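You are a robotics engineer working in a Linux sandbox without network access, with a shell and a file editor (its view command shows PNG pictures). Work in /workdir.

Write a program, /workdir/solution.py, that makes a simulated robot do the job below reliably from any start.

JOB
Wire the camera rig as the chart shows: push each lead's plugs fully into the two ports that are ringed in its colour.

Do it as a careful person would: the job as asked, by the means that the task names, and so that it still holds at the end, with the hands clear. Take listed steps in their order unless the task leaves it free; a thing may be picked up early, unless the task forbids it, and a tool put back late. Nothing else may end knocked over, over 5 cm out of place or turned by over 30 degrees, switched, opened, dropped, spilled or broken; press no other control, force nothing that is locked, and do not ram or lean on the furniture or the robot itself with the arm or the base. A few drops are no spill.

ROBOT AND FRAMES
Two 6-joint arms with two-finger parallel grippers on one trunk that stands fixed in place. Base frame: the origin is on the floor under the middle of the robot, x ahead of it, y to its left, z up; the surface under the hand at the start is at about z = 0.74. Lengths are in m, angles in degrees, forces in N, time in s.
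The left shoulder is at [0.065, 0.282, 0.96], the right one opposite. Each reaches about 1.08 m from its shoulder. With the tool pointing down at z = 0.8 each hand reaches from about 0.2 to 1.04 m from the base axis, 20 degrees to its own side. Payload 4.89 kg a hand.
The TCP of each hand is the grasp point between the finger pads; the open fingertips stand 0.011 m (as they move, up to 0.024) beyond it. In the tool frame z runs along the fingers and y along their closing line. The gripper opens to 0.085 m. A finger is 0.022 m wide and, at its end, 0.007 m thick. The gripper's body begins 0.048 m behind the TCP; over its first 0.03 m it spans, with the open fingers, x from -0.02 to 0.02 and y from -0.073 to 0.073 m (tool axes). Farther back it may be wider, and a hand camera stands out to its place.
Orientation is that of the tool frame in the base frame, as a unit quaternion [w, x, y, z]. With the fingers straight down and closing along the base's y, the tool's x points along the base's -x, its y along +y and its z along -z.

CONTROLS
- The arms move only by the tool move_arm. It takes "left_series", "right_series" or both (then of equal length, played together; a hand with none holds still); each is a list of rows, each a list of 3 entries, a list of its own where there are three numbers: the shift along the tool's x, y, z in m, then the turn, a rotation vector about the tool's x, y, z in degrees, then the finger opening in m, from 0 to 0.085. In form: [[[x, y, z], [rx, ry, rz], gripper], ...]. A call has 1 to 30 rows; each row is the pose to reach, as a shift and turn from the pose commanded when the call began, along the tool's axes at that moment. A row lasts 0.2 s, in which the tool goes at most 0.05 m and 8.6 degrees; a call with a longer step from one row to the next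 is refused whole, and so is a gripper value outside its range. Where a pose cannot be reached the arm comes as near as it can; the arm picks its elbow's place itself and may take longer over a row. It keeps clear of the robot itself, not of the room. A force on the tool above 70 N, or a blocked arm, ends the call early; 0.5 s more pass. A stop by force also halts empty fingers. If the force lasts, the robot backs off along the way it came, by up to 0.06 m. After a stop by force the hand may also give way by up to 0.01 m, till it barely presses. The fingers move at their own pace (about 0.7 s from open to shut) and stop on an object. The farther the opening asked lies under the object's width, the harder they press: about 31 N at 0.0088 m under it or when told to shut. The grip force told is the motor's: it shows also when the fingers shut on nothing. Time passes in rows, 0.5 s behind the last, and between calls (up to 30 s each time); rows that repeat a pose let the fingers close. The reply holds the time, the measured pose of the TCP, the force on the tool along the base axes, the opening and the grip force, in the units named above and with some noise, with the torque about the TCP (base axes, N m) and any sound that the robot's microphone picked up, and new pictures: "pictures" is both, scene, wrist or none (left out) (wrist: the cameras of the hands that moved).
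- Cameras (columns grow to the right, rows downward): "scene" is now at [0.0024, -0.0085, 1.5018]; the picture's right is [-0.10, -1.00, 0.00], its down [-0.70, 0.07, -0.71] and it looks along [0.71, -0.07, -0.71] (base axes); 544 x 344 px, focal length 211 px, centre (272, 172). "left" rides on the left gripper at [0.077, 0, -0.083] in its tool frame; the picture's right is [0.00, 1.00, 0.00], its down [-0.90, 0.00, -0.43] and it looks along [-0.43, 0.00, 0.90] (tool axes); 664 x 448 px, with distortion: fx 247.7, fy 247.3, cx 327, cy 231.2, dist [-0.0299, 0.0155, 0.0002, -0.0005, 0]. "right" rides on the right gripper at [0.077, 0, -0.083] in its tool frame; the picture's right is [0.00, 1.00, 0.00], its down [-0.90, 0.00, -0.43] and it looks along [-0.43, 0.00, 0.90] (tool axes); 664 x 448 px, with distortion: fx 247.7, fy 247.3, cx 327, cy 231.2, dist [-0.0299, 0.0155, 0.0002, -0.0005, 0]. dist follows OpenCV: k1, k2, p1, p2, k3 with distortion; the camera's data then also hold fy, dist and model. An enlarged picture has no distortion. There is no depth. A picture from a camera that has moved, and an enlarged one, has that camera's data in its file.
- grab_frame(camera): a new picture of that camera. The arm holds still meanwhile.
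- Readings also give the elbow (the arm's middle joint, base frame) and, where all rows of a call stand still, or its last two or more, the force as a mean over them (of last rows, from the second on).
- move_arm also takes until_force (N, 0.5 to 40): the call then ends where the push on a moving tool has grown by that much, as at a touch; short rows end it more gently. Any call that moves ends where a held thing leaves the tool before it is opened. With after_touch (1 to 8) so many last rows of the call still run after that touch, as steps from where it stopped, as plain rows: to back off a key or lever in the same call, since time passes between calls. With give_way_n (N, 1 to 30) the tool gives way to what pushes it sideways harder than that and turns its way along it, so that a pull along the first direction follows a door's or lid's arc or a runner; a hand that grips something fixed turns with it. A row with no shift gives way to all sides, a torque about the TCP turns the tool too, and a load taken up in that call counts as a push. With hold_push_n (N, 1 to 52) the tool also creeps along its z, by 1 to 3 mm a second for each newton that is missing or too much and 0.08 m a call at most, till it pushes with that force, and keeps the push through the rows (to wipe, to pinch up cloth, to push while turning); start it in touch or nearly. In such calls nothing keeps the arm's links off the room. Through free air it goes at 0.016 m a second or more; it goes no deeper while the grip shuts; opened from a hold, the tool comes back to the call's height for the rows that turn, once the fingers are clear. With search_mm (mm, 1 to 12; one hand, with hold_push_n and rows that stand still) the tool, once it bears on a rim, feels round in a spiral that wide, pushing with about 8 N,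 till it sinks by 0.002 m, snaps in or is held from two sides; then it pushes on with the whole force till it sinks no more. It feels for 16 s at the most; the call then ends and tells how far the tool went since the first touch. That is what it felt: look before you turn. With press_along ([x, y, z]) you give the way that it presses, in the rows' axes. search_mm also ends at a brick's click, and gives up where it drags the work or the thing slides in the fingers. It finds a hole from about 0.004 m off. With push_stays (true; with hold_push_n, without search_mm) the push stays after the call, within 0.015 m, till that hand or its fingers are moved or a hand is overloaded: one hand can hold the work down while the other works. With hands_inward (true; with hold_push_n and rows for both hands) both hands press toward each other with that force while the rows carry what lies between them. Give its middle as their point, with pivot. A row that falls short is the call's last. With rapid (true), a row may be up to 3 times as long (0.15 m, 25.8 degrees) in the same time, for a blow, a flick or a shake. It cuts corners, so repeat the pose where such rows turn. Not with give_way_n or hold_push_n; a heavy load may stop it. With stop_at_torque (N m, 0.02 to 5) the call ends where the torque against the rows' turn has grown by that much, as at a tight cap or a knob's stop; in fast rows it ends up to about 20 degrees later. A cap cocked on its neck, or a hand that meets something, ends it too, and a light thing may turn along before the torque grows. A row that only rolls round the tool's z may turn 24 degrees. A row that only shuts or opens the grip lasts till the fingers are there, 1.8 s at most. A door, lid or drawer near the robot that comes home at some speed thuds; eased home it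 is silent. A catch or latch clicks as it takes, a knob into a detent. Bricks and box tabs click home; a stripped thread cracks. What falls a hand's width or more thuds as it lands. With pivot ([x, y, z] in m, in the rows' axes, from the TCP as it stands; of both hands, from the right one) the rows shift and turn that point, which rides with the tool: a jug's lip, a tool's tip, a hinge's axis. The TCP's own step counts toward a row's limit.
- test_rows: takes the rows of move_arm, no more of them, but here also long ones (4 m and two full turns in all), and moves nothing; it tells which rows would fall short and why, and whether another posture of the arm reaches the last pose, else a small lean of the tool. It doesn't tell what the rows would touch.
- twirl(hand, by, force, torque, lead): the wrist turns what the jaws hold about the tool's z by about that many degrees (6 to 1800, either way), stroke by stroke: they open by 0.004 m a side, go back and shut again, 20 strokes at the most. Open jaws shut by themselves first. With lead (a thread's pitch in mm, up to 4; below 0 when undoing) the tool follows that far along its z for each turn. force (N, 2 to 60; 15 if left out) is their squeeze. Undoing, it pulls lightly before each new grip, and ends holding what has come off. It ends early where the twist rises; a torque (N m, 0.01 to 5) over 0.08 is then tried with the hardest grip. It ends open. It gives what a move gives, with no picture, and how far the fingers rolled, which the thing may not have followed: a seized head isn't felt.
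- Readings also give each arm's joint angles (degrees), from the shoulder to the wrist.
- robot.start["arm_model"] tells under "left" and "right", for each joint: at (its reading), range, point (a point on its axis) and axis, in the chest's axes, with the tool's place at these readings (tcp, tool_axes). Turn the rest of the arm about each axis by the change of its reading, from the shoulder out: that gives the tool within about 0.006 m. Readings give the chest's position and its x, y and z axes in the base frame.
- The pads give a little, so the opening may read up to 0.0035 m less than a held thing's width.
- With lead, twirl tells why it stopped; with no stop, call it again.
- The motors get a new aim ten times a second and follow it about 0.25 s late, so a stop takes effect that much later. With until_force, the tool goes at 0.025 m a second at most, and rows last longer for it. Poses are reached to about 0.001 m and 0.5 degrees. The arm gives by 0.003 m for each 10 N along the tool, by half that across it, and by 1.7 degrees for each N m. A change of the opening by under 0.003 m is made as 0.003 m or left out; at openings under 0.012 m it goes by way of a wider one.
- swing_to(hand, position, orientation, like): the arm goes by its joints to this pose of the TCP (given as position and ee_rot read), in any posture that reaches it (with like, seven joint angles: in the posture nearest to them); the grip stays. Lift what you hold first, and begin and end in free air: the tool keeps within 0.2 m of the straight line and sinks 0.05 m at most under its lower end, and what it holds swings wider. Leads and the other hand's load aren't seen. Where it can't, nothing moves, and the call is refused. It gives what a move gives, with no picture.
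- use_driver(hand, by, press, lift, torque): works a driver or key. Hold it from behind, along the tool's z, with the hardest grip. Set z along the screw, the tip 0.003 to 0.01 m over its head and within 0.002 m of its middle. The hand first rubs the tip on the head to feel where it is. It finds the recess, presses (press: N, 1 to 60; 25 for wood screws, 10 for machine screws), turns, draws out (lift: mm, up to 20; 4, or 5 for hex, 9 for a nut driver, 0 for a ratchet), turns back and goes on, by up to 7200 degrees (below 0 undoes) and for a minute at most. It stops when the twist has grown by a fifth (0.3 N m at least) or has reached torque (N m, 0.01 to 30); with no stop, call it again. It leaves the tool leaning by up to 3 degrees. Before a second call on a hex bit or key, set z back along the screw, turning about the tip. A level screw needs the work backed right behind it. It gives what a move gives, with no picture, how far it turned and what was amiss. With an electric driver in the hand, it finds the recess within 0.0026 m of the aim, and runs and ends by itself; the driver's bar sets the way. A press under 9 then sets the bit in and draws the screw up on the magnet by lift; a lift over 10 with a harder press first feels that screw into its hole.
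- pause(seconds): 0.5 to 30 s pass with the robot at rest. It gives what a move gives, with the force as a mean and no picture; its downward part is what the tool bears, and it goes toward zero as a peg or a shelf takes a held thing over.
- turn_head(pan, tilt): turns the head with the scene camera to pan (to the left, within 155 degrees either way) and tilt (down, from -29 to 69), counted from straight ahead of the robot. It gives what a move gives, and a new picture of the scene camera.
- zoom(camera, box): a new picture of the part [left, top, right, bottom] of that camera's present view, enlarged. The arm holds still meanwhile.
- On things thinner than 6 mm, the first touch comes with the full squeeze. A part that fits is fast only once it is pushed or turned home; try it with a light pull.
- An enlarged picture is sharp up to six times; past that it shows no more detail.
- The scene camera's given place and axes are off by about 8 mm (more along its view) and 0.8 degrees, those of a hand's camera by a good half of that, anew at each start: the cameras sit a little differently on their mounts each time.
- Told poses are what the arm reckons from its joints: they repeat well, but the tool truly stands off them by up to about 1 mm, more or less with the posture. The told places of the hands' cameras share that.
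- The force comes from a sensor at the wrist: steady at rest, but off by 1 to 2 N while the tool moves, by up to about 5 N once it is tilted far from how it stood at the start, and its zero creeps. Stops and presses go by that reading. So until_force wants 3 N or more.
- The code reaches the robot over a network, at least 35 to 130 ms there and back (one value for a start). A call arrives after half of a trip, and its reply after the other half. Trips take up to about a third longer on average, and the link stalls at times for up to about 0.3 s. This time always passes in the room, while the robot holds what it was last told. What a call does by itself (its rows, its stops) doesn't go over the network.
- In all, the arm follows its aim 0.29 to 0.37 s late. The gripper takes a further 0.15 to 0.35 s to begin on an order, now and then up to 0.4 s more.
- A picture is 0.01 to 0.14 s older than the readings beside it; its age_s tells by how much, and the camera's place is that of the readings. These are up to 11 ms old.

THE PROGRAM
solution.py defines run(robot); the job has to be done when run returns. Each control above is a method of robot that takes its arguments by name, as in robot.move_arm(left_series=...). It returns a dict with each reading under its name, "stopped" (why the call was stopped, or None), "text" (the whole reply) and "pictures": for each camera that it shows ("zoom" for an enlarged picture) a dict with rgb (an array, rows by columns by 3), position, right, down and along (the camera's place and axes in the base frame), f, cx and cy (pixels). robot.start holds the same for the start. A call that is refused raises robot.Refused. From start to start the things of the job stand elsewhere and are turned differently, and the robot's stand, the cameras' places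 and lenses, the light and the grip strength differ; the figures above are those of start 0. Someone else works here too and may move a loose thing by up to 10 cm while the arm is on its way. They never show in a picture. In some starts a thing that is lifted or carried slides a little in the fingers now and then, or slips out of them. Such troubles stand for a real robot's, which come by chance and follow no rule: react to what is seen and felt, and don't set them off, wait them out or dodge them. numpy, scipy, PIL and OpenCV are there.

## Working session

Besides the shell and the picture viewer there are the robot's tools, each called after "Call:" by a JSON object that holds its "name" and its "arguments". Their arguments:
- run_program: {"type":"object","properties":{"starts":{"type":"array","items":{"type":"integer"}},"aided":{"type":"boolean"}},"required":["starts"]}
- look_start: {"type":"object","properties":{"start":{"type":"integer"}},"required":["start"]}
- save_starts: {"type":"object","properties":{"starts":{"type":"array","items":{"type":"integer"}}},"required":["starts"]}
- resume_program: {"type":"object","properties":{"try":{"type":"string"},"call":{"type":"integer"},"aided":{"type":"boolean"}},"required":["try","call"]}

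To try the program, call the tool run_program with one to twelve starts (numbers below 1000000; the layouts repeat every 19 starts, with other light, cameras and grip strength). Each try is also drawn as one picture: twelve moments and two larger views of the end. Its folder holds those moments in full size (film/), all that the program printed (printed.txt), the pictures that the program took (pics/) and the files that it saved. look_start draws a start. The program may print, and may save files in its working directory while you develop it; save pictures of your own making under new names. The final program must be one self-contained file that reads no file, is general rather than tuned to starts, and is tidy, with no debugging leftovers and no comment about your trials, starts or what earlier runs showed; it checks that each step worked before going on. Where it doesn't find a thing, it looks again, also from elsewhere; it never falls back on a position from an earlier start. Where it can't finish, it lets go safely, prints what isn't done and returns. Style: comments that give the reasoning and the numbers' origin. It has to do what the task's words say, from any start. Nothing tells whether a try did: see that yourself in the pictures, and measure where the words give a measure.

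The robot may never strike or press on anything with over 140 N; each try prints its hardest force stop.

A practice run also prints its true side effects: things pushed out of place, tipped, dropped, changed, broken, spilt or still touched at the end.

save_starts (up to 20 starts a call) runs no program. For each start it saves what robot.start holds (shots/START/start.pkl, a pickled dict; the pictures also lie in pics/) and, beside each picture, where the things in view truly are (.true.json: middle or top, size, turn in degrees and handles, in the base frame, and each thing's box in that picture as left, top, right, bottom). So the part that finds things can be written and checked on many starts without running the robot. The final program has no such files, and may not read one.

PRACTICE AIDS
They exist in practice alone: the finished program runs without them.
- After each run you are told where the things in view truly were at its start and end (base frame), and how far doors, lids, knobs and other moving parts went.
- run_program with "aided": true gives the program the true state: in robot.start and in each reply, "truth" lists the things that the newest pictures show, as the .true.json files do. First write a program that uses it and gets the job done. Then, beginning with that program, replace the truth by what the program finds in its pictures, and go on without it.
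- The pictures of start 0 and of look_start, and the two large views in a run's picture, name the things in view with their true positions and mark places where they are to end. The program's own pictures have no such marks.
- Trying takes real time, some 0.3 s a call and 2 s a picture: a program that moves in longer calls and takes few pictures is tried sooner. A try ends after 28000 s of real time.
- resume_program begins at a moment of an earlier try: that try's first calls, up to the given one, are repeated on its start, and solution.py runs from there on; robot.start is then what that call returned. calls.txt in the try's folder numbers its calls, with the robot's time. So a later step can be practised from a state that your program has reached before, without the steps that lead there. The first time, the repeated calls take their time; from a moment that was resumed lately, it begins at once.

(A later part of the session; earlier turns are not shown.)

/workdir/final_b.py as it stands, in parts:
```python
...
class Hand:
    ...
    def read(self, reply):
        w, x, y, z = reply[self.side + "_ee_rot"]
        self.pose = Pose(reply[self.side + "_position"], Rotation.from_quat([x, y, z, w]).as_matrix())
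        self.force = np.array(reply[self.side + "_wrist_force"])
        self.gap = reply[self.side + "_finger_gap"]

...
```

Call:
{"name": "run_program", "arguments": {"starts": [3012,3013,3014,3015,3016,3017,3018,41234,150001,377777,604321,999983]}}

```text
start 3012: the program ran to its end; ended at 703 s after 448 calls; force stops 0; side effects: none; picture: runs/066_start3012/film.png
truly, at the start (base frame, m): blue lead middle [0.7, 0.382, 0.746]; blue plug middle [0.583, 0.4, 0.75], turned -89.0 degrees; blue plug middle [0.583, 0.36, 0.75], turned -89.0 degrees; yellow lead middle [0.702, 0.3, 0.746]; yellow plug middle [0.582, 0.318, 0.75], turned -89.0 degrees; yellow plug middle [0.582, 0.278, 0.75], turned -89.0 degrees; purple lead middle [0.704, 0.218, 0.746]; purple plug middle [0.585, 0.236, 0.75], turned -89.0 degrees; purple plug middle [0.586, 0.196, 0.75], turned -89.0 degrees; red lead middle [0.717, -0.293, 0.746]; red plug middle [0.599, -0.273, 0.75], turned -90.0 degrees; red plug middle [0.599, -0.313, 0.75], turned -90.0 degrees; orange lead middle [0.717, -0.375, 0.746]; orange plug middle [0.597, -0.355, 0.75], turned -90.0 degrees; orange plug middle [0.597, -0.395, 0.75], turned -90.0 degrees; green lead middle [0.717, -0.457, 0.746]
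truly, at the end (base frame, m): blue lead middle [0.773, 0.096, 0.806]; blue plug middle [0.691, 0.048, 0.795], turned 91.0 degrees; blue plug middle [0.805, 0.072, 0.807], turned -89.0 degrees; yellow lead middle [0.749, 0.052, 0.846]; yellow plug middle [0.69, -0.04, 0.792], turned -168.0 degrees; yellow plug middle [0.805, 0.028, 0.804], turned -87.0 degrees; purple lead middle [0.734, -0.029, 0.863]; purple plug middle [0.688, -0.128, 0.794], turned -158.0 degrees; purple plug middle [0.804, -0.032, 0.812], turned -86.0 degrees; red lead middle [0.79, -0.181, 0.855]; red plug middle [0.803, -0.096, 0.8], turned -91.0 degrees; red plug middle [0.688, -0.172, 0.794], turned -17.0 degrees; orange lead middle [0.752, -0.173, 0.818]; orange plug middle [0.802, -0.156, 0.804], turned -89.0 degrees; orange plug middle [0.689, -0.084, 0.792], turned -16.0 degrees; green lead middle [0.759, -0.115, 0.812]
All twelve plugs are home.

start 3013: the program ran to its end; ended at 679 s after 462 calls; force stops 0; side effects: none; picture: runs/066_start3013/film.png
truly, at the start (base frame, m): blue lead middle [0.749, 0.366, 0.746]; blue plug middle [0.631, 0.383, 0.75], turned -89.0 degrees; blue plug middle [0.632, 0.343, 0.75], turned -89.0 degrees; yellow lead middle [0.751, 0.284, 0.746]; yellow plug middle [0.631, 0.301, 0.75], turned -89.0 degrees; yellow plug middle [0.632, 0.261, 0.75], turned -89.0 degrees; purple lead middle [0.753, 0.202, 0.746]; purple plug middle [0.635, 0.219, 0.75], turned -89.0 degrees; purple plug middle [0.636, 0.179, 0.75], turned -89.0 degrees; red lead middle [0.778, -0.299, 0.746]; red plug middle [0.661, -0.279, 0.75], turned -90.0 degrees; red plug middle [0.661, -0.319, 0.75], turned -90.0 degrees; orange lead middle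 [0.779, -0.381, 0.746]; orange plug middle [0.659, -0.361, 0.75], turned -90.0 degrees; orange plug middle [0.659, -0.401, 0.75], turned -90.0 degrees; green lead middle [0.779, -0.463, 0.746]
truly, at the end (base frame, m): blue lead middle [0.738, 0.142, 0.846]; blue plug middle [0.68, 0.052, 0.795], turned -83.0 degrees; blue plug middle [0.791, 0.09, 0.807], turned -82.0 degrees; yellow lead middle [0.742, 0.061, 0.842]; yellow plug middle [0.69, -0.035, 0.792], turned -155.0 degrees; yellow plug middle [0.796, 0.047, 0.804], turned -82.0 degrees; purple lead middle [0.735, -0.018, 0.862]; purple plug middle [0.7, -0.123, 0.794], turned -160.0 degrees; purple plug middle [0.802, -0.013, 0.812], turned -84.0 degrees; red lead middle [0.809, -0.163, 0.854]; red plug middle [0.809, -0.077, 0.8], turned -86.0 degrees; red plug middle [0.705, -0.167, 0.794], turned -11.0 degrees; orange lead middle [0.767, -0.161, 0.817]; orange plug middle [0.816, -0.136, 0.804], turned -84.0 degrees; orange plug middle [0.695, -0.079, 0.792], turned -21.0 degrees; green lead middle [0.767, -0.1, 0.812]
All twelve plugs are home.

start 3014: the program ran to its end; ended at 742 s after 471 calls; force stops 0; side effects: none; picture: runs/066_start3014/film.png
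truly, at the start (base frame, m): blue lead middle [0.759, 0.515, 0.746]; blue plug middle [0.641, 0.531, 0.75], turned -88.0 degrees; blue plug middle [0.642, 0.491, 0.75], turned -88.0 degrees; yellow lead middle [0.762, 0.433, 0.746]; yellow plug middle [0.642, 0.449, 0.75], turned -88.0 degrees; yellow plug middle [0.643, 0.409, 0.75], turned -88.0 degrees; purple lead middle [0.765, 0.351, 0.746]; purple plug middle [0.647, 0.367, 0.75], turned -88.0 degrees; purple plug middle [0.648, 0.327, 0.75], turned -88.0 degrees; red lead middle [0.759, -0.143, 0.746]; red plug middle [0.641, -0.13, 0.75], turned -87.0 degrees; red plug middle [0.643, -0.17, 0.75], turned -87.0 degrees; orange lead middle [0.764, -0.225, 0.746]; orange plug middle [0.643, -0.212, 0.75], turned -87.0 degrees; orange plug middle [0.646, -0.252, 0.75], turned -87.0 degrees; green lead middle [0.769, -0.307, 0.746]
truly, at the end (base frame, m): blue lead middle [0.823, 0.227, 0.891]; blue plug middle [0.757, 0.22, 0.795], turned 89.0 degrees; blue plug middle [0.871, 0.241, 0.807], turned -91.0 degrees; yellow lead middle [0.796, 0.208, 0.859]; yellow plug middle [0.753, 0.132, 0.792], turned -171.0 degrees; yellow plug middle [0.87, 0.197, 0.804], turned -91.0 degrees; purple lead middle [0.817, 0.15, 0.863]; purple plug middle [0.75, 0.044, 0.794], turned -161.0 degrees; purple plug middle [0.867, 0.138, 0.812], turned -90.0 degrees; red lead middle [0.854, -0.013, 0.851]; red plug middle [0.865, 0.074, 0.8], turned -91.0 degrees; red plug middle [0.748, 0.0, 0.794], turned -42.0 degrees; orange lead middle [0.813, -0.004, 0.819]; orange plug middle [0.862, 0.014, 0.804], turned -98.0 degrees; orange plug middle [0.751, 0.088, 0.792], turned -25.0 degrees; green lead middle [0.821, 0.059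, 0.812]
All twelve plugs are home.

start 3015: the program ran to its end; ended at 714 s after 446 calls; force stops 0; side effects: none; picture: runs/066_start3015/film.png
truly, at the start (base frame, m): blue lead middle [0.713, 0.371, 0.746]; blue plug middle [0.596, 0.394, 0.75], turned -91.0 degrees; blue plug middle [0.596, 0.354, 0.75], turned -91.0 degrees; yellow lead middle [0.712, 0.29, 0.746]; yellow plug middle [0.592, 0.312, 0.75], turned -91.0 degrees; yellow plug middle [0.591, 0.272, 0.75], turned -91.0 degrees; purple lead middle [0.71, 0.208, 0.746]; purple plug middle [0.593, 0.23, 0.75], turned -91.0 degrees; purple plug middle [0.592, 0.19, 0.75], turned -91.0 degrees; red lead middle [0.71, -0.295, 0.746]; red plug middle [0.593, -0.273, 0.75], turned -91.0 degrees; red plug middle [0.592, -0.313, 0.75], turned -91.0 degrees; orange lead middle [0.709, -0.377, 0.746]; orange plug middle [0.589, -0.355, 0.75], turned -91.0 degrees; orange plug middle [0.588, -0.395, 0.75], turned -91.0 degrees; green lead middle [0.707, -0.459, 0.746]
truly, at the end (base frame, m): blue lead middle [0.712, 0.038, 0.898]; blue plug middle [0.647, 0.059, 0.795], turned -91.0 degrees; blue plug middle [0.762, 0.082, 0.807], turned -90.0 degrees; yellow lead middle [0.701, 0.059, 0.842]; yellow plug middle [0.645, -0.029, 0.792], turned -163.0 degrees; yellow plug middle [0.761, 0.038, 0.804], turned -87.0 degrees; purple lead middle [0.7, -0.017, 0.874]; purple plug middle [0.643, -0.117, 0.795], turned -161.0 degrees; purple plug middle [0.759, -0.022, 0.812], turned -91.0 degrees; red lead middle [0.746, -0.171, 0.851]; red plug middle [0.758, -0.086, 0.8], turned -91.0 degrees; red plug middle [0.642, -0.161, 0.794], turned -19.0 degrees; orange lead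 middle [0.708, -0.163, 0.815]; orange plug middle [0.756, -0.146, 0.804], turned -91.0 degrees; orange plug middle [0.644, -0.074, 0.792], turned -24.0 degrees; green lead middle [0.698, -0.092, 0.879]
All twelve plugs are home.

start 3016: the program ran to its end; ended at 691 s after 460 calls; force stops 0; side effects: none; picture: runs/066_start3016/film.png
truly, at the start (base frame, m): blue lead middle [0.704, 0.409, 0.746]; blue plug middle [0.586, 0.423, 0.75], turned -87.0 degrees; blue plug middle [0.588, 0.384, 0.75], turned -87.0 degrees; yellow lead middle [0.709, 0.328, 0.746]; yellow plug middle [0.588, 0.341, 0.75], turned -87.0 degrees; yellow plug middle [0.59, 0.301, 0.75], turned -87.0 degrees; purple lead middle [0.713, 0.246, 0.746]; purple plug middle [0.594, 0.26, 0.75], turned -87.0 degrees; purple plug middle [0.597, 0.22, 0.75], turned -87.0 degrees; red lead middle [0.717, -0.243, 0.746]; red plug middle [0.599, -0.223, 0.75], turned -90.0 degrees; red plug middle [0.599, -0.263, 0.75], turned -90.0 degrees; orange lead middle [0.717, -0.325, 0.746]; orange plug middle [0.597, -0.305, 0.75], turned -90.0 degrees; orange plug middle [0.597, -0.345, 0.75], turned -90.0 degrees; green lead middle [0.717, -0.407, 0.746]
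truly, at the end (base frame, m): blue lead middle [0.706, 0.18, 0.821]; blue plug middle [0.633, 0.105, 0.795], turned -93.0 degrees; blue plug middle [0.748, 0.125, 0.807], turned -91.0 degrees; yellow lead middle [0.691, 0.103, 0.852]; yellow plug middle [0.629, 0.017, 0.792], turned -157.0 degrees; yellow plug middle [0.746, 0.081, 0.804], turned -93.0 degrees; purple lead middle [0.673, 0.023, 0.87]; purple plug middle [0.624, -0.071, 0.794], turned -165.0 degrees; purple plug middle [0.743, 0.021, 0.812], turned -92.0 degrees; red lead middle [0.726, -0.126, 0.852]; red plug middle [0.74, -0.043, 0.8], turned -92.0 degrees; red plug middle [0.622, -0.115, 0.794], turned -28.0 degrees; orange lead middle [0.689, -0.118, 0.816]; orange plug middle [0.736, -0.103, 0.804], turned -95.0 degrees; orange plug middle [0.626, -0.027, 0.792], turned -24.0 degrees; green lead middle [0.691, -0.04, 0.881]
All twelve plugs are home.

start 3017: the program ran to its end; ended at 721 s after 462 calls; force stops 0; side effects: none; picture: runs/066_start3017/film.png
truly, at the start (base frame, m): blue lead middle [0.749, 0.478, 0.746]; blue plug middle [0.632, 0.496, 0.75], turned -89.0 degrees; blue plug middle [0.632, 0.457, 0.75], turned -89.0 degrees; yellow lead middle [0.751, 0.396, 0.746]; yellow plug middle [0.63, 0.414, 0.75], turned -89.0 degrees; yellow plug middle [0.631, 0.374, 0.75], turned -89.0 degrees; purple lead middle [0.752, 0.314, 0.746]; purple plug middle [0.634, 0.332, 0.75], turned -89.0 degrees; purple plug middle [0.634, 0.292, 0.75], turned -89.0 degrees; red lead middle [0.767, -0.185, 0.746]; red plug middle [0.648, -0.172, 0.75], turned -86.0 degrees; red plug middle [0.65, -0.212, 0.75], turned -87.0 degrees; orange lead middle [0.772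, -0.266, 0.746]; orange plug middle [0.651, -0.254, 0.75], turned -86.0 degrees; orange plug middle [0.653, -0.294, 0.75], turned -87.0 degrees; green lead middle [0.776, -0.349, 0.746]
truly, at the end (base frame, m): blue lead middle [0.748, 0.152, 0.898]; blue plug middle [0.681, 0.17, 0.795], turned -90.0 degrees; blue plug middle [0.796, 0.195, 0.807], turned -88.0 degrees; yellow lead middle [0.742, 0.17, 0.828]; yellow plug middle [0.681, 0.082, 0.792], turned -168.0 degrees; yellow plug middle [0.795, 0.151, 0.804], turned -88.0 degrees; purple lead middle [0.739, 0.095, 0.871]; purple plug middle [0.68, -0.006, 0.794], turned -163.0 degrees; purple plug middle [0.795, 0.091, 0.812], turned -92.0 degrees; red lead middle [0.784, -0.056, 0.858]; red plug middle [0.794, 0.027, 0.8], turned -84.0 degrees; red plug middle [0.68, -0.05, 0.794], turned -17.0 degrees; orange lead middle [0.741, -0.054, 0.825]; orange plug middle [0.794, -0.033, 0.804], turned -91.0 degrees; orange plug middle [0.681, 0.038, 0.792], turned -16.0 degrees; green lead middle [0.724, -0.011, 0.816]
All twelve plugs are home.

start 3018: the program ran to its end; ended at 690 s after 451 calls; force stops 0; side effects: none; picture: runs/066_start3018/film.png
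truly, at the start (base frame, m): blue lead middle [0.701, 0.429, 0.746]; blue plug middle [0.583, 0.442, 0.75], turned -87.0 degrees; blue plug middle [0.585, 0.402, 0.75], turned -87.0 degrees; yellow lead middle [0.706, 0.347, 0.746]; yellow plug middle [0.585, 0.36, 0.75], turned -87.0 degrees; yellow plug middle [0.587, 0.32, 0.75], turned -87.0 degrees; purple lead middle [0.71, 0.265, 0.746]; purple plug middle [0.592, 0.278, 0.75], turned -87.0 degrees; purple plug middle [0.594, 0.239, 0.75], turned -87.0 degrees; red lead middle [0.707, -0.249, 0.746]; red plug middle [0.589, -0.232, 0.75], turned -89.0 degrees; red plug middle [0.59, -0.272, 0.75], turned -89.0 degrees; orange lead middle [0.709, -0.331, 0.746]; orange plug middle [0.588, -0.314, 0.75], turned -89.0 degrees; orange plug middle [0.589, -0.354, 0.75], turned -89.0 degrees; green lead middle [0.71, -0.413, 0.746]
truly, at the end (base frame, m): blue lead middle [0.717, 0.085, 0.897]; blue plug middle [0.65, 0.1, 0.795], turned -87.0 degrees; blue plug middle [0.762, 0.133, 0.807], turned -86.0 degrees; yellow lead middle [0.707, 0.106, 0.835]; yellow plug middle [0.655, 0.013, 0.792], turned -155.0 degrees; yellow plug middle [0.764, 0.089, 0.804], turned -85.0 degrees; purple lead middle [0.711, 0.03, 0.87]; purple plug middle [0.66, -0.075, 0.794], turned -154.0 degrees; purple plug middle [0.768, 0.029, 0.812], turned -84.0 degrees; red lead middle [0.768, -0.121, 0.853]; red plug middle [0.772, -0.035, 0.8], turned -89.0 degrees; red plug middle [0.664, -0.119, 0.795], turned -9.0 degrees; orange lead middle [0.726, -0.114, 0.814]; orange plug middle [0.775, -0.095, 0.804], turned -87.0 degrees; orange plug middle [0.657, -0.032, 0.792], turned -10.0 degrees; green lead middle [0.729, -0.055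, 0.811]
All twelve plugs are home.

start 41234: the program ran to its end; ended at 660 s after 435 calls; force stops 0; side effects: none; picture: runs/066_start41234/film.png
truly, at the start (base frame, m): blue lead middle [0.714, 0.364, 0.746]; blue plug middle [0.598, 0.391, 0.75], turned -93.0 degrees; blue plug middle [0.596, 0.351, 0.75], turned -93.0 degrees; yellow lead middle [0.709, 0.282, 0.746]; yellow plug middle [0.591, 0.309, 0.75], turned -93.0 degrees; yellow plug middle [0.589, 0.269, 0.75], turned -93.0 degrees; purple lead middle [0.705, 0.2, 0.746]; purple plug middle [0.588, 0.227, 0.75], turned -93.0 degrees; purple plug middle [0.586, 0.187, 0.75], turned -93.0 degrees; red lead middle [0.702, -0.302, 0.746]; red plug middle [0.585, -0.281, 0.75], turned -90.0 degrees; red plug middle [0.585, -0.321, 0.75], turned -90.0 degrees; orange lead middle [0.702, -0.384, 0.746]; orange plug middle [0.582, -0.363, 0.75], turned -90.0 degrees; orange plug middle [0.582, -0.403, 0.75], turned -90.0 degrees; green lead middle [0.701, -0.466, 0.746]
truly, at the end (base frame, m): blue lead middle [0.731, 0.13, 0.822]; blue plug middle [0.66, 0.05, 0.795], turned -88.0 degrees; blue plug middle [0.773, 0.08, 0.807], turned -86.0 degrees; yellow lead middle [0.719, 0.058, 0.848]; yellow plug middle [0.663, -0.038, 0.792], turned -148.0 degrees; yellow plug middle [0.775, 0.036, 0.804], turned -86.0 degrees; purple lead middle [0.708, -0.026, 0.865]; purple plug middle [0.666, -0.126, 0.794], turned -160.0 degrees; purple plug middle [0.777, -0.024, 0.812], turned -88.0 degrees; red lead middle [0.771, -0.173, 0.854]; red plug middle [0.779, -0.088, 0.8], turned -88.0 degrees; red plug middle [0.668, -0.17, 0.794], turned -19.0 degrees; orange lead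 middle [0.732, -0.168, 0.819]; orange plug middle [0.781, -0.148, 0.804], turned -91.0 degrees; orange plug middle [0.665, -0.082, 0.792], turned -19.0 degrees; green lead middle [0.736, -0.109, 0.812]
All twelve plugs are home.

start 150001: the program ran to its end; ended at 704 s after 465 calls; force stops 0; side effects: none; picture: runs/066_start150001/film.png
truly, at the start (base frame, m): blue lead middle [0.749, 0.478, 0.746]; blue plug middle [0.632, 0.496, 0.75], turned -89.0 degrees; blue plug middle [0.632, 0.457, 0.75], turned -89.0 degrees; yellow lead middle [0.751, 0.396, 0.746]; yellow plug middle [0.63, 0.414, 0.75], turned -89.0 degrees; yellow plug middle [0.631, 0.374, 0.75], turned -89.0 degrees; purple lead middle [0.752, 0.314, 0.746]; purple plug middle [0.634, 0.332, 0.75], turned -89.0 degrees; purple plug middle [0.634, 0.292, 0.75], turned -89.0 degrees; red lead middle [0.767, -0.185, 0.746]; red plug middle [0.648, -0.172, 0.75], turned -86.0 degrees; red plug middle [0.65, -0.212, 0.75], turned -87.0 degrees; orange lead middle [0.772, -0.266, 0.746]; orange plug middle [0.651, -0.254, 0.75], turned -86.0 degrees; orange plug middle [0.653, -0.294, 0.75], turned -87.0 degrees; green lead middle [0.776, -0.349, 0.746]
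truly, at the end (base frame, m): blue lead middle [0.736, 0.152, 0.892]; blue plug middle [0.681, 0.17, 0.795], turned -90.0 degrees; blue plug middle [0.795, 0.195, 0.807], turned -89.0 degrees; yellow lead middle [0.728, 0.146, 0.87]; yellow plug middle [0.681, 0.082, 0.792], turned -163.0 degrees; yellow plug middle [0.795, 0.151, 0.804], turned -88.0 degrees; purple lead middle [0.733, 0.097, 0.876]; purple plug middle [0.68, -0.006, 0.794], turned -163.0 degrees; purple plug middle [0.795, 0.091, 0.812], turned -89.0 degrees; red lead middle [0.783, -0.057, 0.856]; red plug middle [0.794, 0.027, 0.8], turned -91.0 degrees; red plug middle [0.68, -0.05, 0.794], turned -18.0 degrees; orange lead middle [0.74, -0.053, 0.824]; orange plug middle [0.794, -0.033, 0.804], turned -90.0 degrees; orange plug middle [0.68, 0.038, 0.792], turned -14.0 degrees; green lead middle [0.724, -0.01, 0.818]
All twelve plugs are home.

start 377777: the program ran to its end; ended at 665 s after 438 calls; force stops 0; side effects: none; picture: runs/066_start377777/film.png
truly, at the start (base frame, m): blue lead middle [0.781, 0.366, 0.746]; blue plug middle [0.665, 0.392, 0.75], turned -93.0 degrees; blue plug middle [0.663, 0.352, 0.75], turned -93.0 degrees; yellow lead middle [0.777, 0.284, 0.746]; yellow plug middle [0.658, 0.311, 0.75], turned -93.0 degrees; yellow plug middle [0.656, 0.271, 0.75], turned -93.0 degrees; purple lead middle [0.772, 0.202, 0.746]; purple plug middle [0.656, 0.229, 0.75], turned -93.0 degrees; purple plug middle [0.654, 0.189, 0.75], turned -93.0 degrees; red lead middle [0.755, -0.292, 0.746]; red plug middle [0.637, -0.277, 0.75], turned -88.0 degrees; red plug middle [0.639, -0.317, 0.75], turned -88.0 degrees; orange lead middle [0.759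, -0.374, 0.746]; orange plug middle [0.638, -0.359, 0.75], turned -88.0 degrees; orange plug middle [0.64, -0.399, 0.75], turned -88.0 degrees; green lead middle [0.762, -0.456, 0.746]
truly, at the end (base frame, m): blue lead middle [0.815, 0.074, 0.896]; blue plug middle [0.754, 0.069, 0.795], turned 90.0 degrees; blue plug middle [0.869, 0.092, 0.807], turned -90.0 degrees; yellow lead middle [0.79, 0.055, 0.864]; yellow plug middle [0.752, -0.019, 0.792], turned -160.0 degrees; yellow plug middle [0.868, 0.048, 0.804], turned -88.0 degrees; purple lead middle [0.812, -0.001, 0.867]; purple plug middle [0.75, -0.107, 0.794], turned -162.0 degrees; purple plug middle [0.867, -0.012, 0.812], turned -92.0 degrees; red lead middle [0.852, -0.162, 0.853]; red plug middle [0.865, -0.076, 0.8], turned -94.0 degrees; red plug middle [0.749, -0.151, 0.794], turned -28.0 degrees; orange lead middle [0.812, -0.154, 0.819]; orange plug middle [0.863, -0.136, 0.804], turned -93.0 degrees; orange plug middle [0.751, -0.063, 0.792], turned -24.0 degrees; green lead middle [0.82, -0.095, 0.814]
All twelve plugs are home.

start 604321: the program ran to its end; ended at 721 s after 469 calls; force stops 0; side effects: none; picture: runs/066_start604321/film.png
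truly, at the start (base frame, m): blue lead middle [0.756, 0.375, 0.746]; blue plug middle [0.639, 0.394, 0.75], turned -90.0 degrees; blue plug middle [0.639, 0.355, 0.75], turned -90.0 degrees; yellow lead middle [0.757, 0.293, 0.746]; yellow plug middle [0.637, 0.312, 0.75], turned -90.0 degrees; yellow plug middle [0.637, 0.272, 0.75], turned -90.0 degrees; purple lead middle [0.757, 0.211, 0.746]; purple plug middle [0.639, 0.23, 0.75], turned -90.0 degrees; purple plug middle [0.639, 0.19, 0.75], turned -90.0 degrees; red lead middle [0.763, -0.288, 0.746]; red plug middle [0.644, -0.273, 0.75], turned -88.0 degrees; red plug middle [0.646, -0.313, 0.75], turned -88.0 degrees; orange lead middle [0.766, -0.37, 0.746]; orange plug middle [0.645, -0.355, 0.75], turned -88.0 degrees; orange plug middle [0.647, -0.395, 0.75], turned -88.0 degrees; green lead middle [0.769, -0.452, 0.746]
truly, at the end (base frame, m): blue lead middle [0.748, 0.05, 0.9]; blue plug middle [0.683, 0.065, 0.795], turned -92.0 degrees; blue plug middle [0.798, 0.086, 0.807], turned -90.0 degrees; yellow lead middle [0.734, 0.061, 0.846]; yellow plug middle [0.68, -0.023, 0.792], turned -159.0 degrees; yellow plug middle [0.796, 0.043, 0.804], turned -90.0 degrees; purple lead middle [0.74, -0.008, 0.87]; purple plug middle [0.676, -0.111, 0.794], turned -165.0 degrees; purple plug middle [0.794, -0.017, 0.812], turned -89.0 degrees; red lead middle [0.778, -0.165, 0.854]; red plug middle [0.792, -0.081, 0.8], turned -91.0 degrees; red plug middle [0.675, -0.155, 0.794], turned -22.0 degrees; orange lead middle [0.74, -0.161, 0.82]; orange plug middle [0.789, -0.141, 0.804], turned -93.0 degrees; orange plug middle [0.678, -0.067, 0.792], turned -37.0 degrees; green lead middle [0.744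, -0.079, 0.878]
All twelve plugs are home.

start 999983: the program ran to its end; ended at 718 s after 465 calls; force stops 0; side effects: none; picture: runs/066_start999983/film.png
truly, at the start (base frame, m): blue lead middle [0.713, 0.371, 0.746]; blue plug middle [0.597, 0.394, 0.75], turned -91.0 degrees; blue plug middle [0.596, 0.354, 0.75], turned -91.0 degrees; yellow lead middle [0.712, 0.29, 0.746]; yellow plug middle [0.592, 0.312, 0.75], turned -91.0 degrees; yellow plug middle [0.592, 0.272, 0.75], turned -91.0 degrees; purple lead middle [0.71, 0.208, 0.746]; purple plug middle [0.593, 0.23, 0.75], turned -91.0 degrees; purple plug middle [0.592, 0.19, 0.75], turned -91.0 degrees; red lead middle [0.71, -0.295, 0.746]; red plug middle [0.593, -0.273, 0.75], turned -91.0 degrees; red plug middle [0.592, -0.314, 0.75], turned -91.0 degrees; orange lead middle [0.708, -0.377, 0.746]; orange plug middle [0.589, -0.355, 0.75], turned -91.0 degrees; orange plug middle [0.588, -0.395, 0.75], turned -91.0 degrees; green lead middle [0.707, -0.46, 0.746]
truly, at the end (base frame, m): blue lead middle [0.731, 0.106, 0.806]; blue plug middle [0.647, 0.058, 0.795], turned 90.0 degrees; blue plug middle [0.762, 0.082, 0.807], turned -89.0 degrees; yellow lead middle [0.702, 0.064, 0.842]; yellow plug middle [0.645, -0.03, 0.792], turned -159.0 degrees; yellow plug middle [0.761, 0.037, 0.804], turned -88.0 degrees; purple lead middle [0.69, -0.018, 0.864]; purple plug middle [0.643, -0.118, 0.794], turned -149.0 degrees; purple plug middle [0.759, -0.023, 0.812], turned -89.0 degrees; red lead middle [0.745, -0.171, 0.855]; red plug middle [0.758, -0.087, 0.8], turned -93.0 degrees; red plug middle [0.642, -0.162, 0.794], turned -18.0 degrees; orange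 lead middle [0.705, -0.165, 0.819]; orange plug middle [0.756, -0.146, 0.804], turned -94.0 degrees; orange plug middle [0.644, -0.074, 0.792], turned -30.0 degrees; green lead middle [0.713, -0.104, 0.812]
the hub's green plug: the fingers met something over the plug
All twelve plugs are home.
```

```bash
cd /workdir && python3 dev/green.py 066
```

```text
(no output)
```

View /workdir/dev/m1.png

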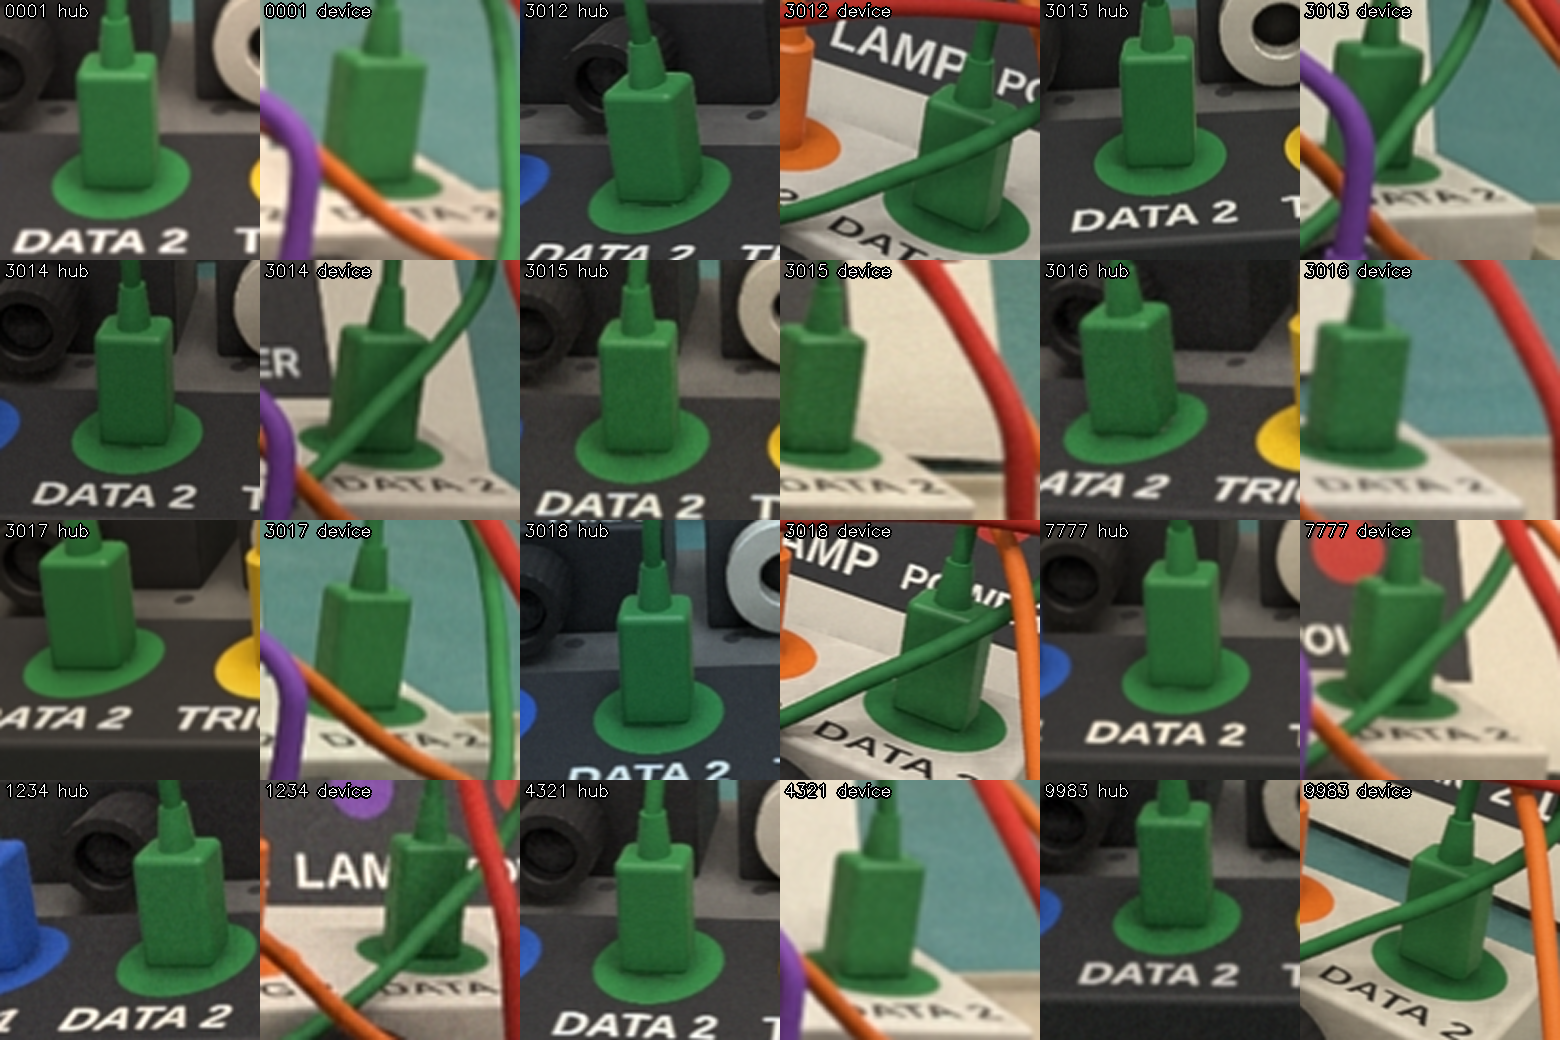

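```bash
cd /workdir && cmp solution.py runs/066_start999983/solution.py && echo same; head -3 runs/066_start999983/calls.txt | cut -c1-300; for d in runs/06[56]_*; do echo "$d $(grep -c -i 'thud' $d/calls.txt) $(grep -c -i 'pop' $d/calls.txt) $(grep -c -i 'snap' $d/calls.txt) $(grep -c 'left the tool' $d/calls.txt) | $(tr '\n' ';' < $d/printed.txt)"; done; echo; grep -c "thud" runs/06[234]_*/log.txt | grep -v ":0"; grep -h "pop" runs/06[234]_*/log.txt | cut -c1-150; grep -h SETBACK runs/06[234]_*/log.txt | cut -d' ' -f4- | sed 's/.*plug the\b/the/' | sort | uniq -c
```

```text
same
1 0.2 s zoom
2 0.2 s zoom
3 2.4 s move_arm
runs/065_start3000 0 0 0 0 | All twelve plugs are home.;
runs/065_start3001 0 0 0 0 | All twelve plugs are home.;
runs/065_start3002 0 0 0 0 | the hub's blue plug: as the plug is held, the hand cannot bring it to the port;All twelve plugs are home.;
runs/065_start3003 0 0 0 0 | All twelve plugs are home.;
runs/065_start3004 0 0 0 0 | All twelve plugs are home.;
runs/065_start3005 0 0 0 0 | All twelve plugs are home.;
runs/065_start3006 0 0 0 0 | All twelve plugs are home.;
runs/065_start3007 0 0 0 0 | All twelve plugs are home.;
runs/065_start3008 0 0 0 0 | All twelve plugs are home.;
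runs/065_start3009 0 0 0 0 | All twelve plugs are home.;
runs/065_start3010 0 0 0 0 | All twelve plugs are home.;
runs/065_start3011 0 0 0 0 | All twelve plugs are home.;
runs/066_start150001 0 0 0 0 | All twelve plugs are home.;
runs/066_start3012 0 0 0 0 | All twelve plugs are home.;
runs/066_start3013 0 0 0 0 | All twelve plugs are home.;
runs/066_start3014 0 0 0 0 | All twelve plugs are home.;
runs/066_start3015 0 0 0 0 | All twelve plugs are home.;
runs/066_start3016 0 0 0 0 | All twelve plugs are home.;
runs/066_start3017 0 0 0 0 | All twelve plugs are home.;
runs/066_start3018 0 0 0 0 | All twelve plugs are home.;
runs/066_start377777 0 0 0 0 | All twelve plugs are home.;
runs/066_start41234 0 0 0 0 | All twelve plugs are home.;
runs/066_start604321 0 0 0 0 | All twelve plugs are home.;
runs/066_start999983 0 0 0 0 | the hub's green plug: the fingers met something over the plug;All twelve plugs are home.;

      1 SETBACK the hub's green plug as the plug is held, the hand cannot bring it to the port 
      1 SETBACK the hub's red plug as the plug is held, the hand cannot bring it to the port 
      3 the fingers met something over the plug 
      1 the fingers shut to 0 mm, which is not the plug's size 
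      1 the fingers shut to 19 mm, which is not the plug's size 
      1 the hand has no clear way 
      3 the plug slipped from the fingers 
```

View /workdir/runs/066_start999983/film.png

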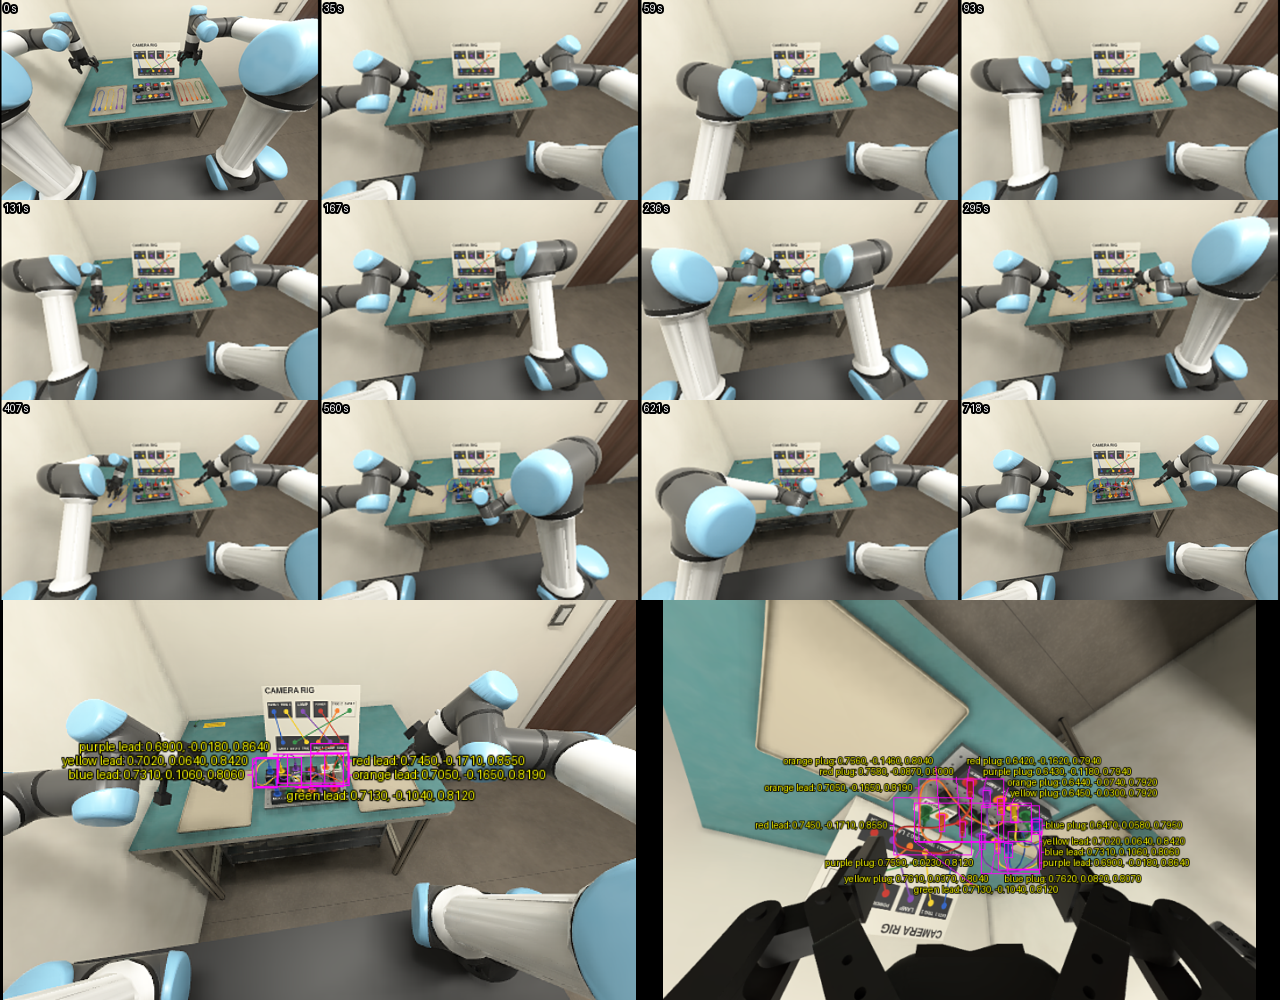

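```bash
cd /workdir && cmp solution.py final_b.py && echo same_as_final_b && python3 -c "import ast;ast.parse(open('solution.py').read());print('parses')" && wc -l solution.py && grep -nE "open\(|pickle|truth|imwrite|\.save\(" solution.py; ls -d runs/066* ; for d in runs/066*; do echo "== $d"; tail -n 3 $d/printed.txt; done
```

```text
same_as_final_b
parses
1795 solution.py
runs/066_start150001
runs/066_start3012
runs/066_start3013
runs/066_start3014
runs/066_start3015
runs/066_start3016
runs/066_start3017
runs/066_start3018
runs/066_start377777
runs/066_start41234
runs/066_start604321
runs/066_start999983
== runs/066_start150001
All twelve plugs are home.
== runs/066_start3012
All twelve plugs are home.
== runs/066_start3013
All twelve plugs are home.
== runs/066_start3014
All twelve plugs are home.
== runs/066_start3015
All twelve plugs are home.
== runs/066_start3016
All twelve plugs are home.
== runs/066_start3017
All twelve plugs are home.
== runs/066_start3018
All twelve plugs are home.
== runs/066_start377777
All twelve plugs are home.
== runs/066_start41234
All twelve plugs are home.
== runs/066_start604321
All twelve plugs are home.
== runs/066_start999983
the hub's green plug: the fingers met something over the plug
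All twelve plugs are home.
```

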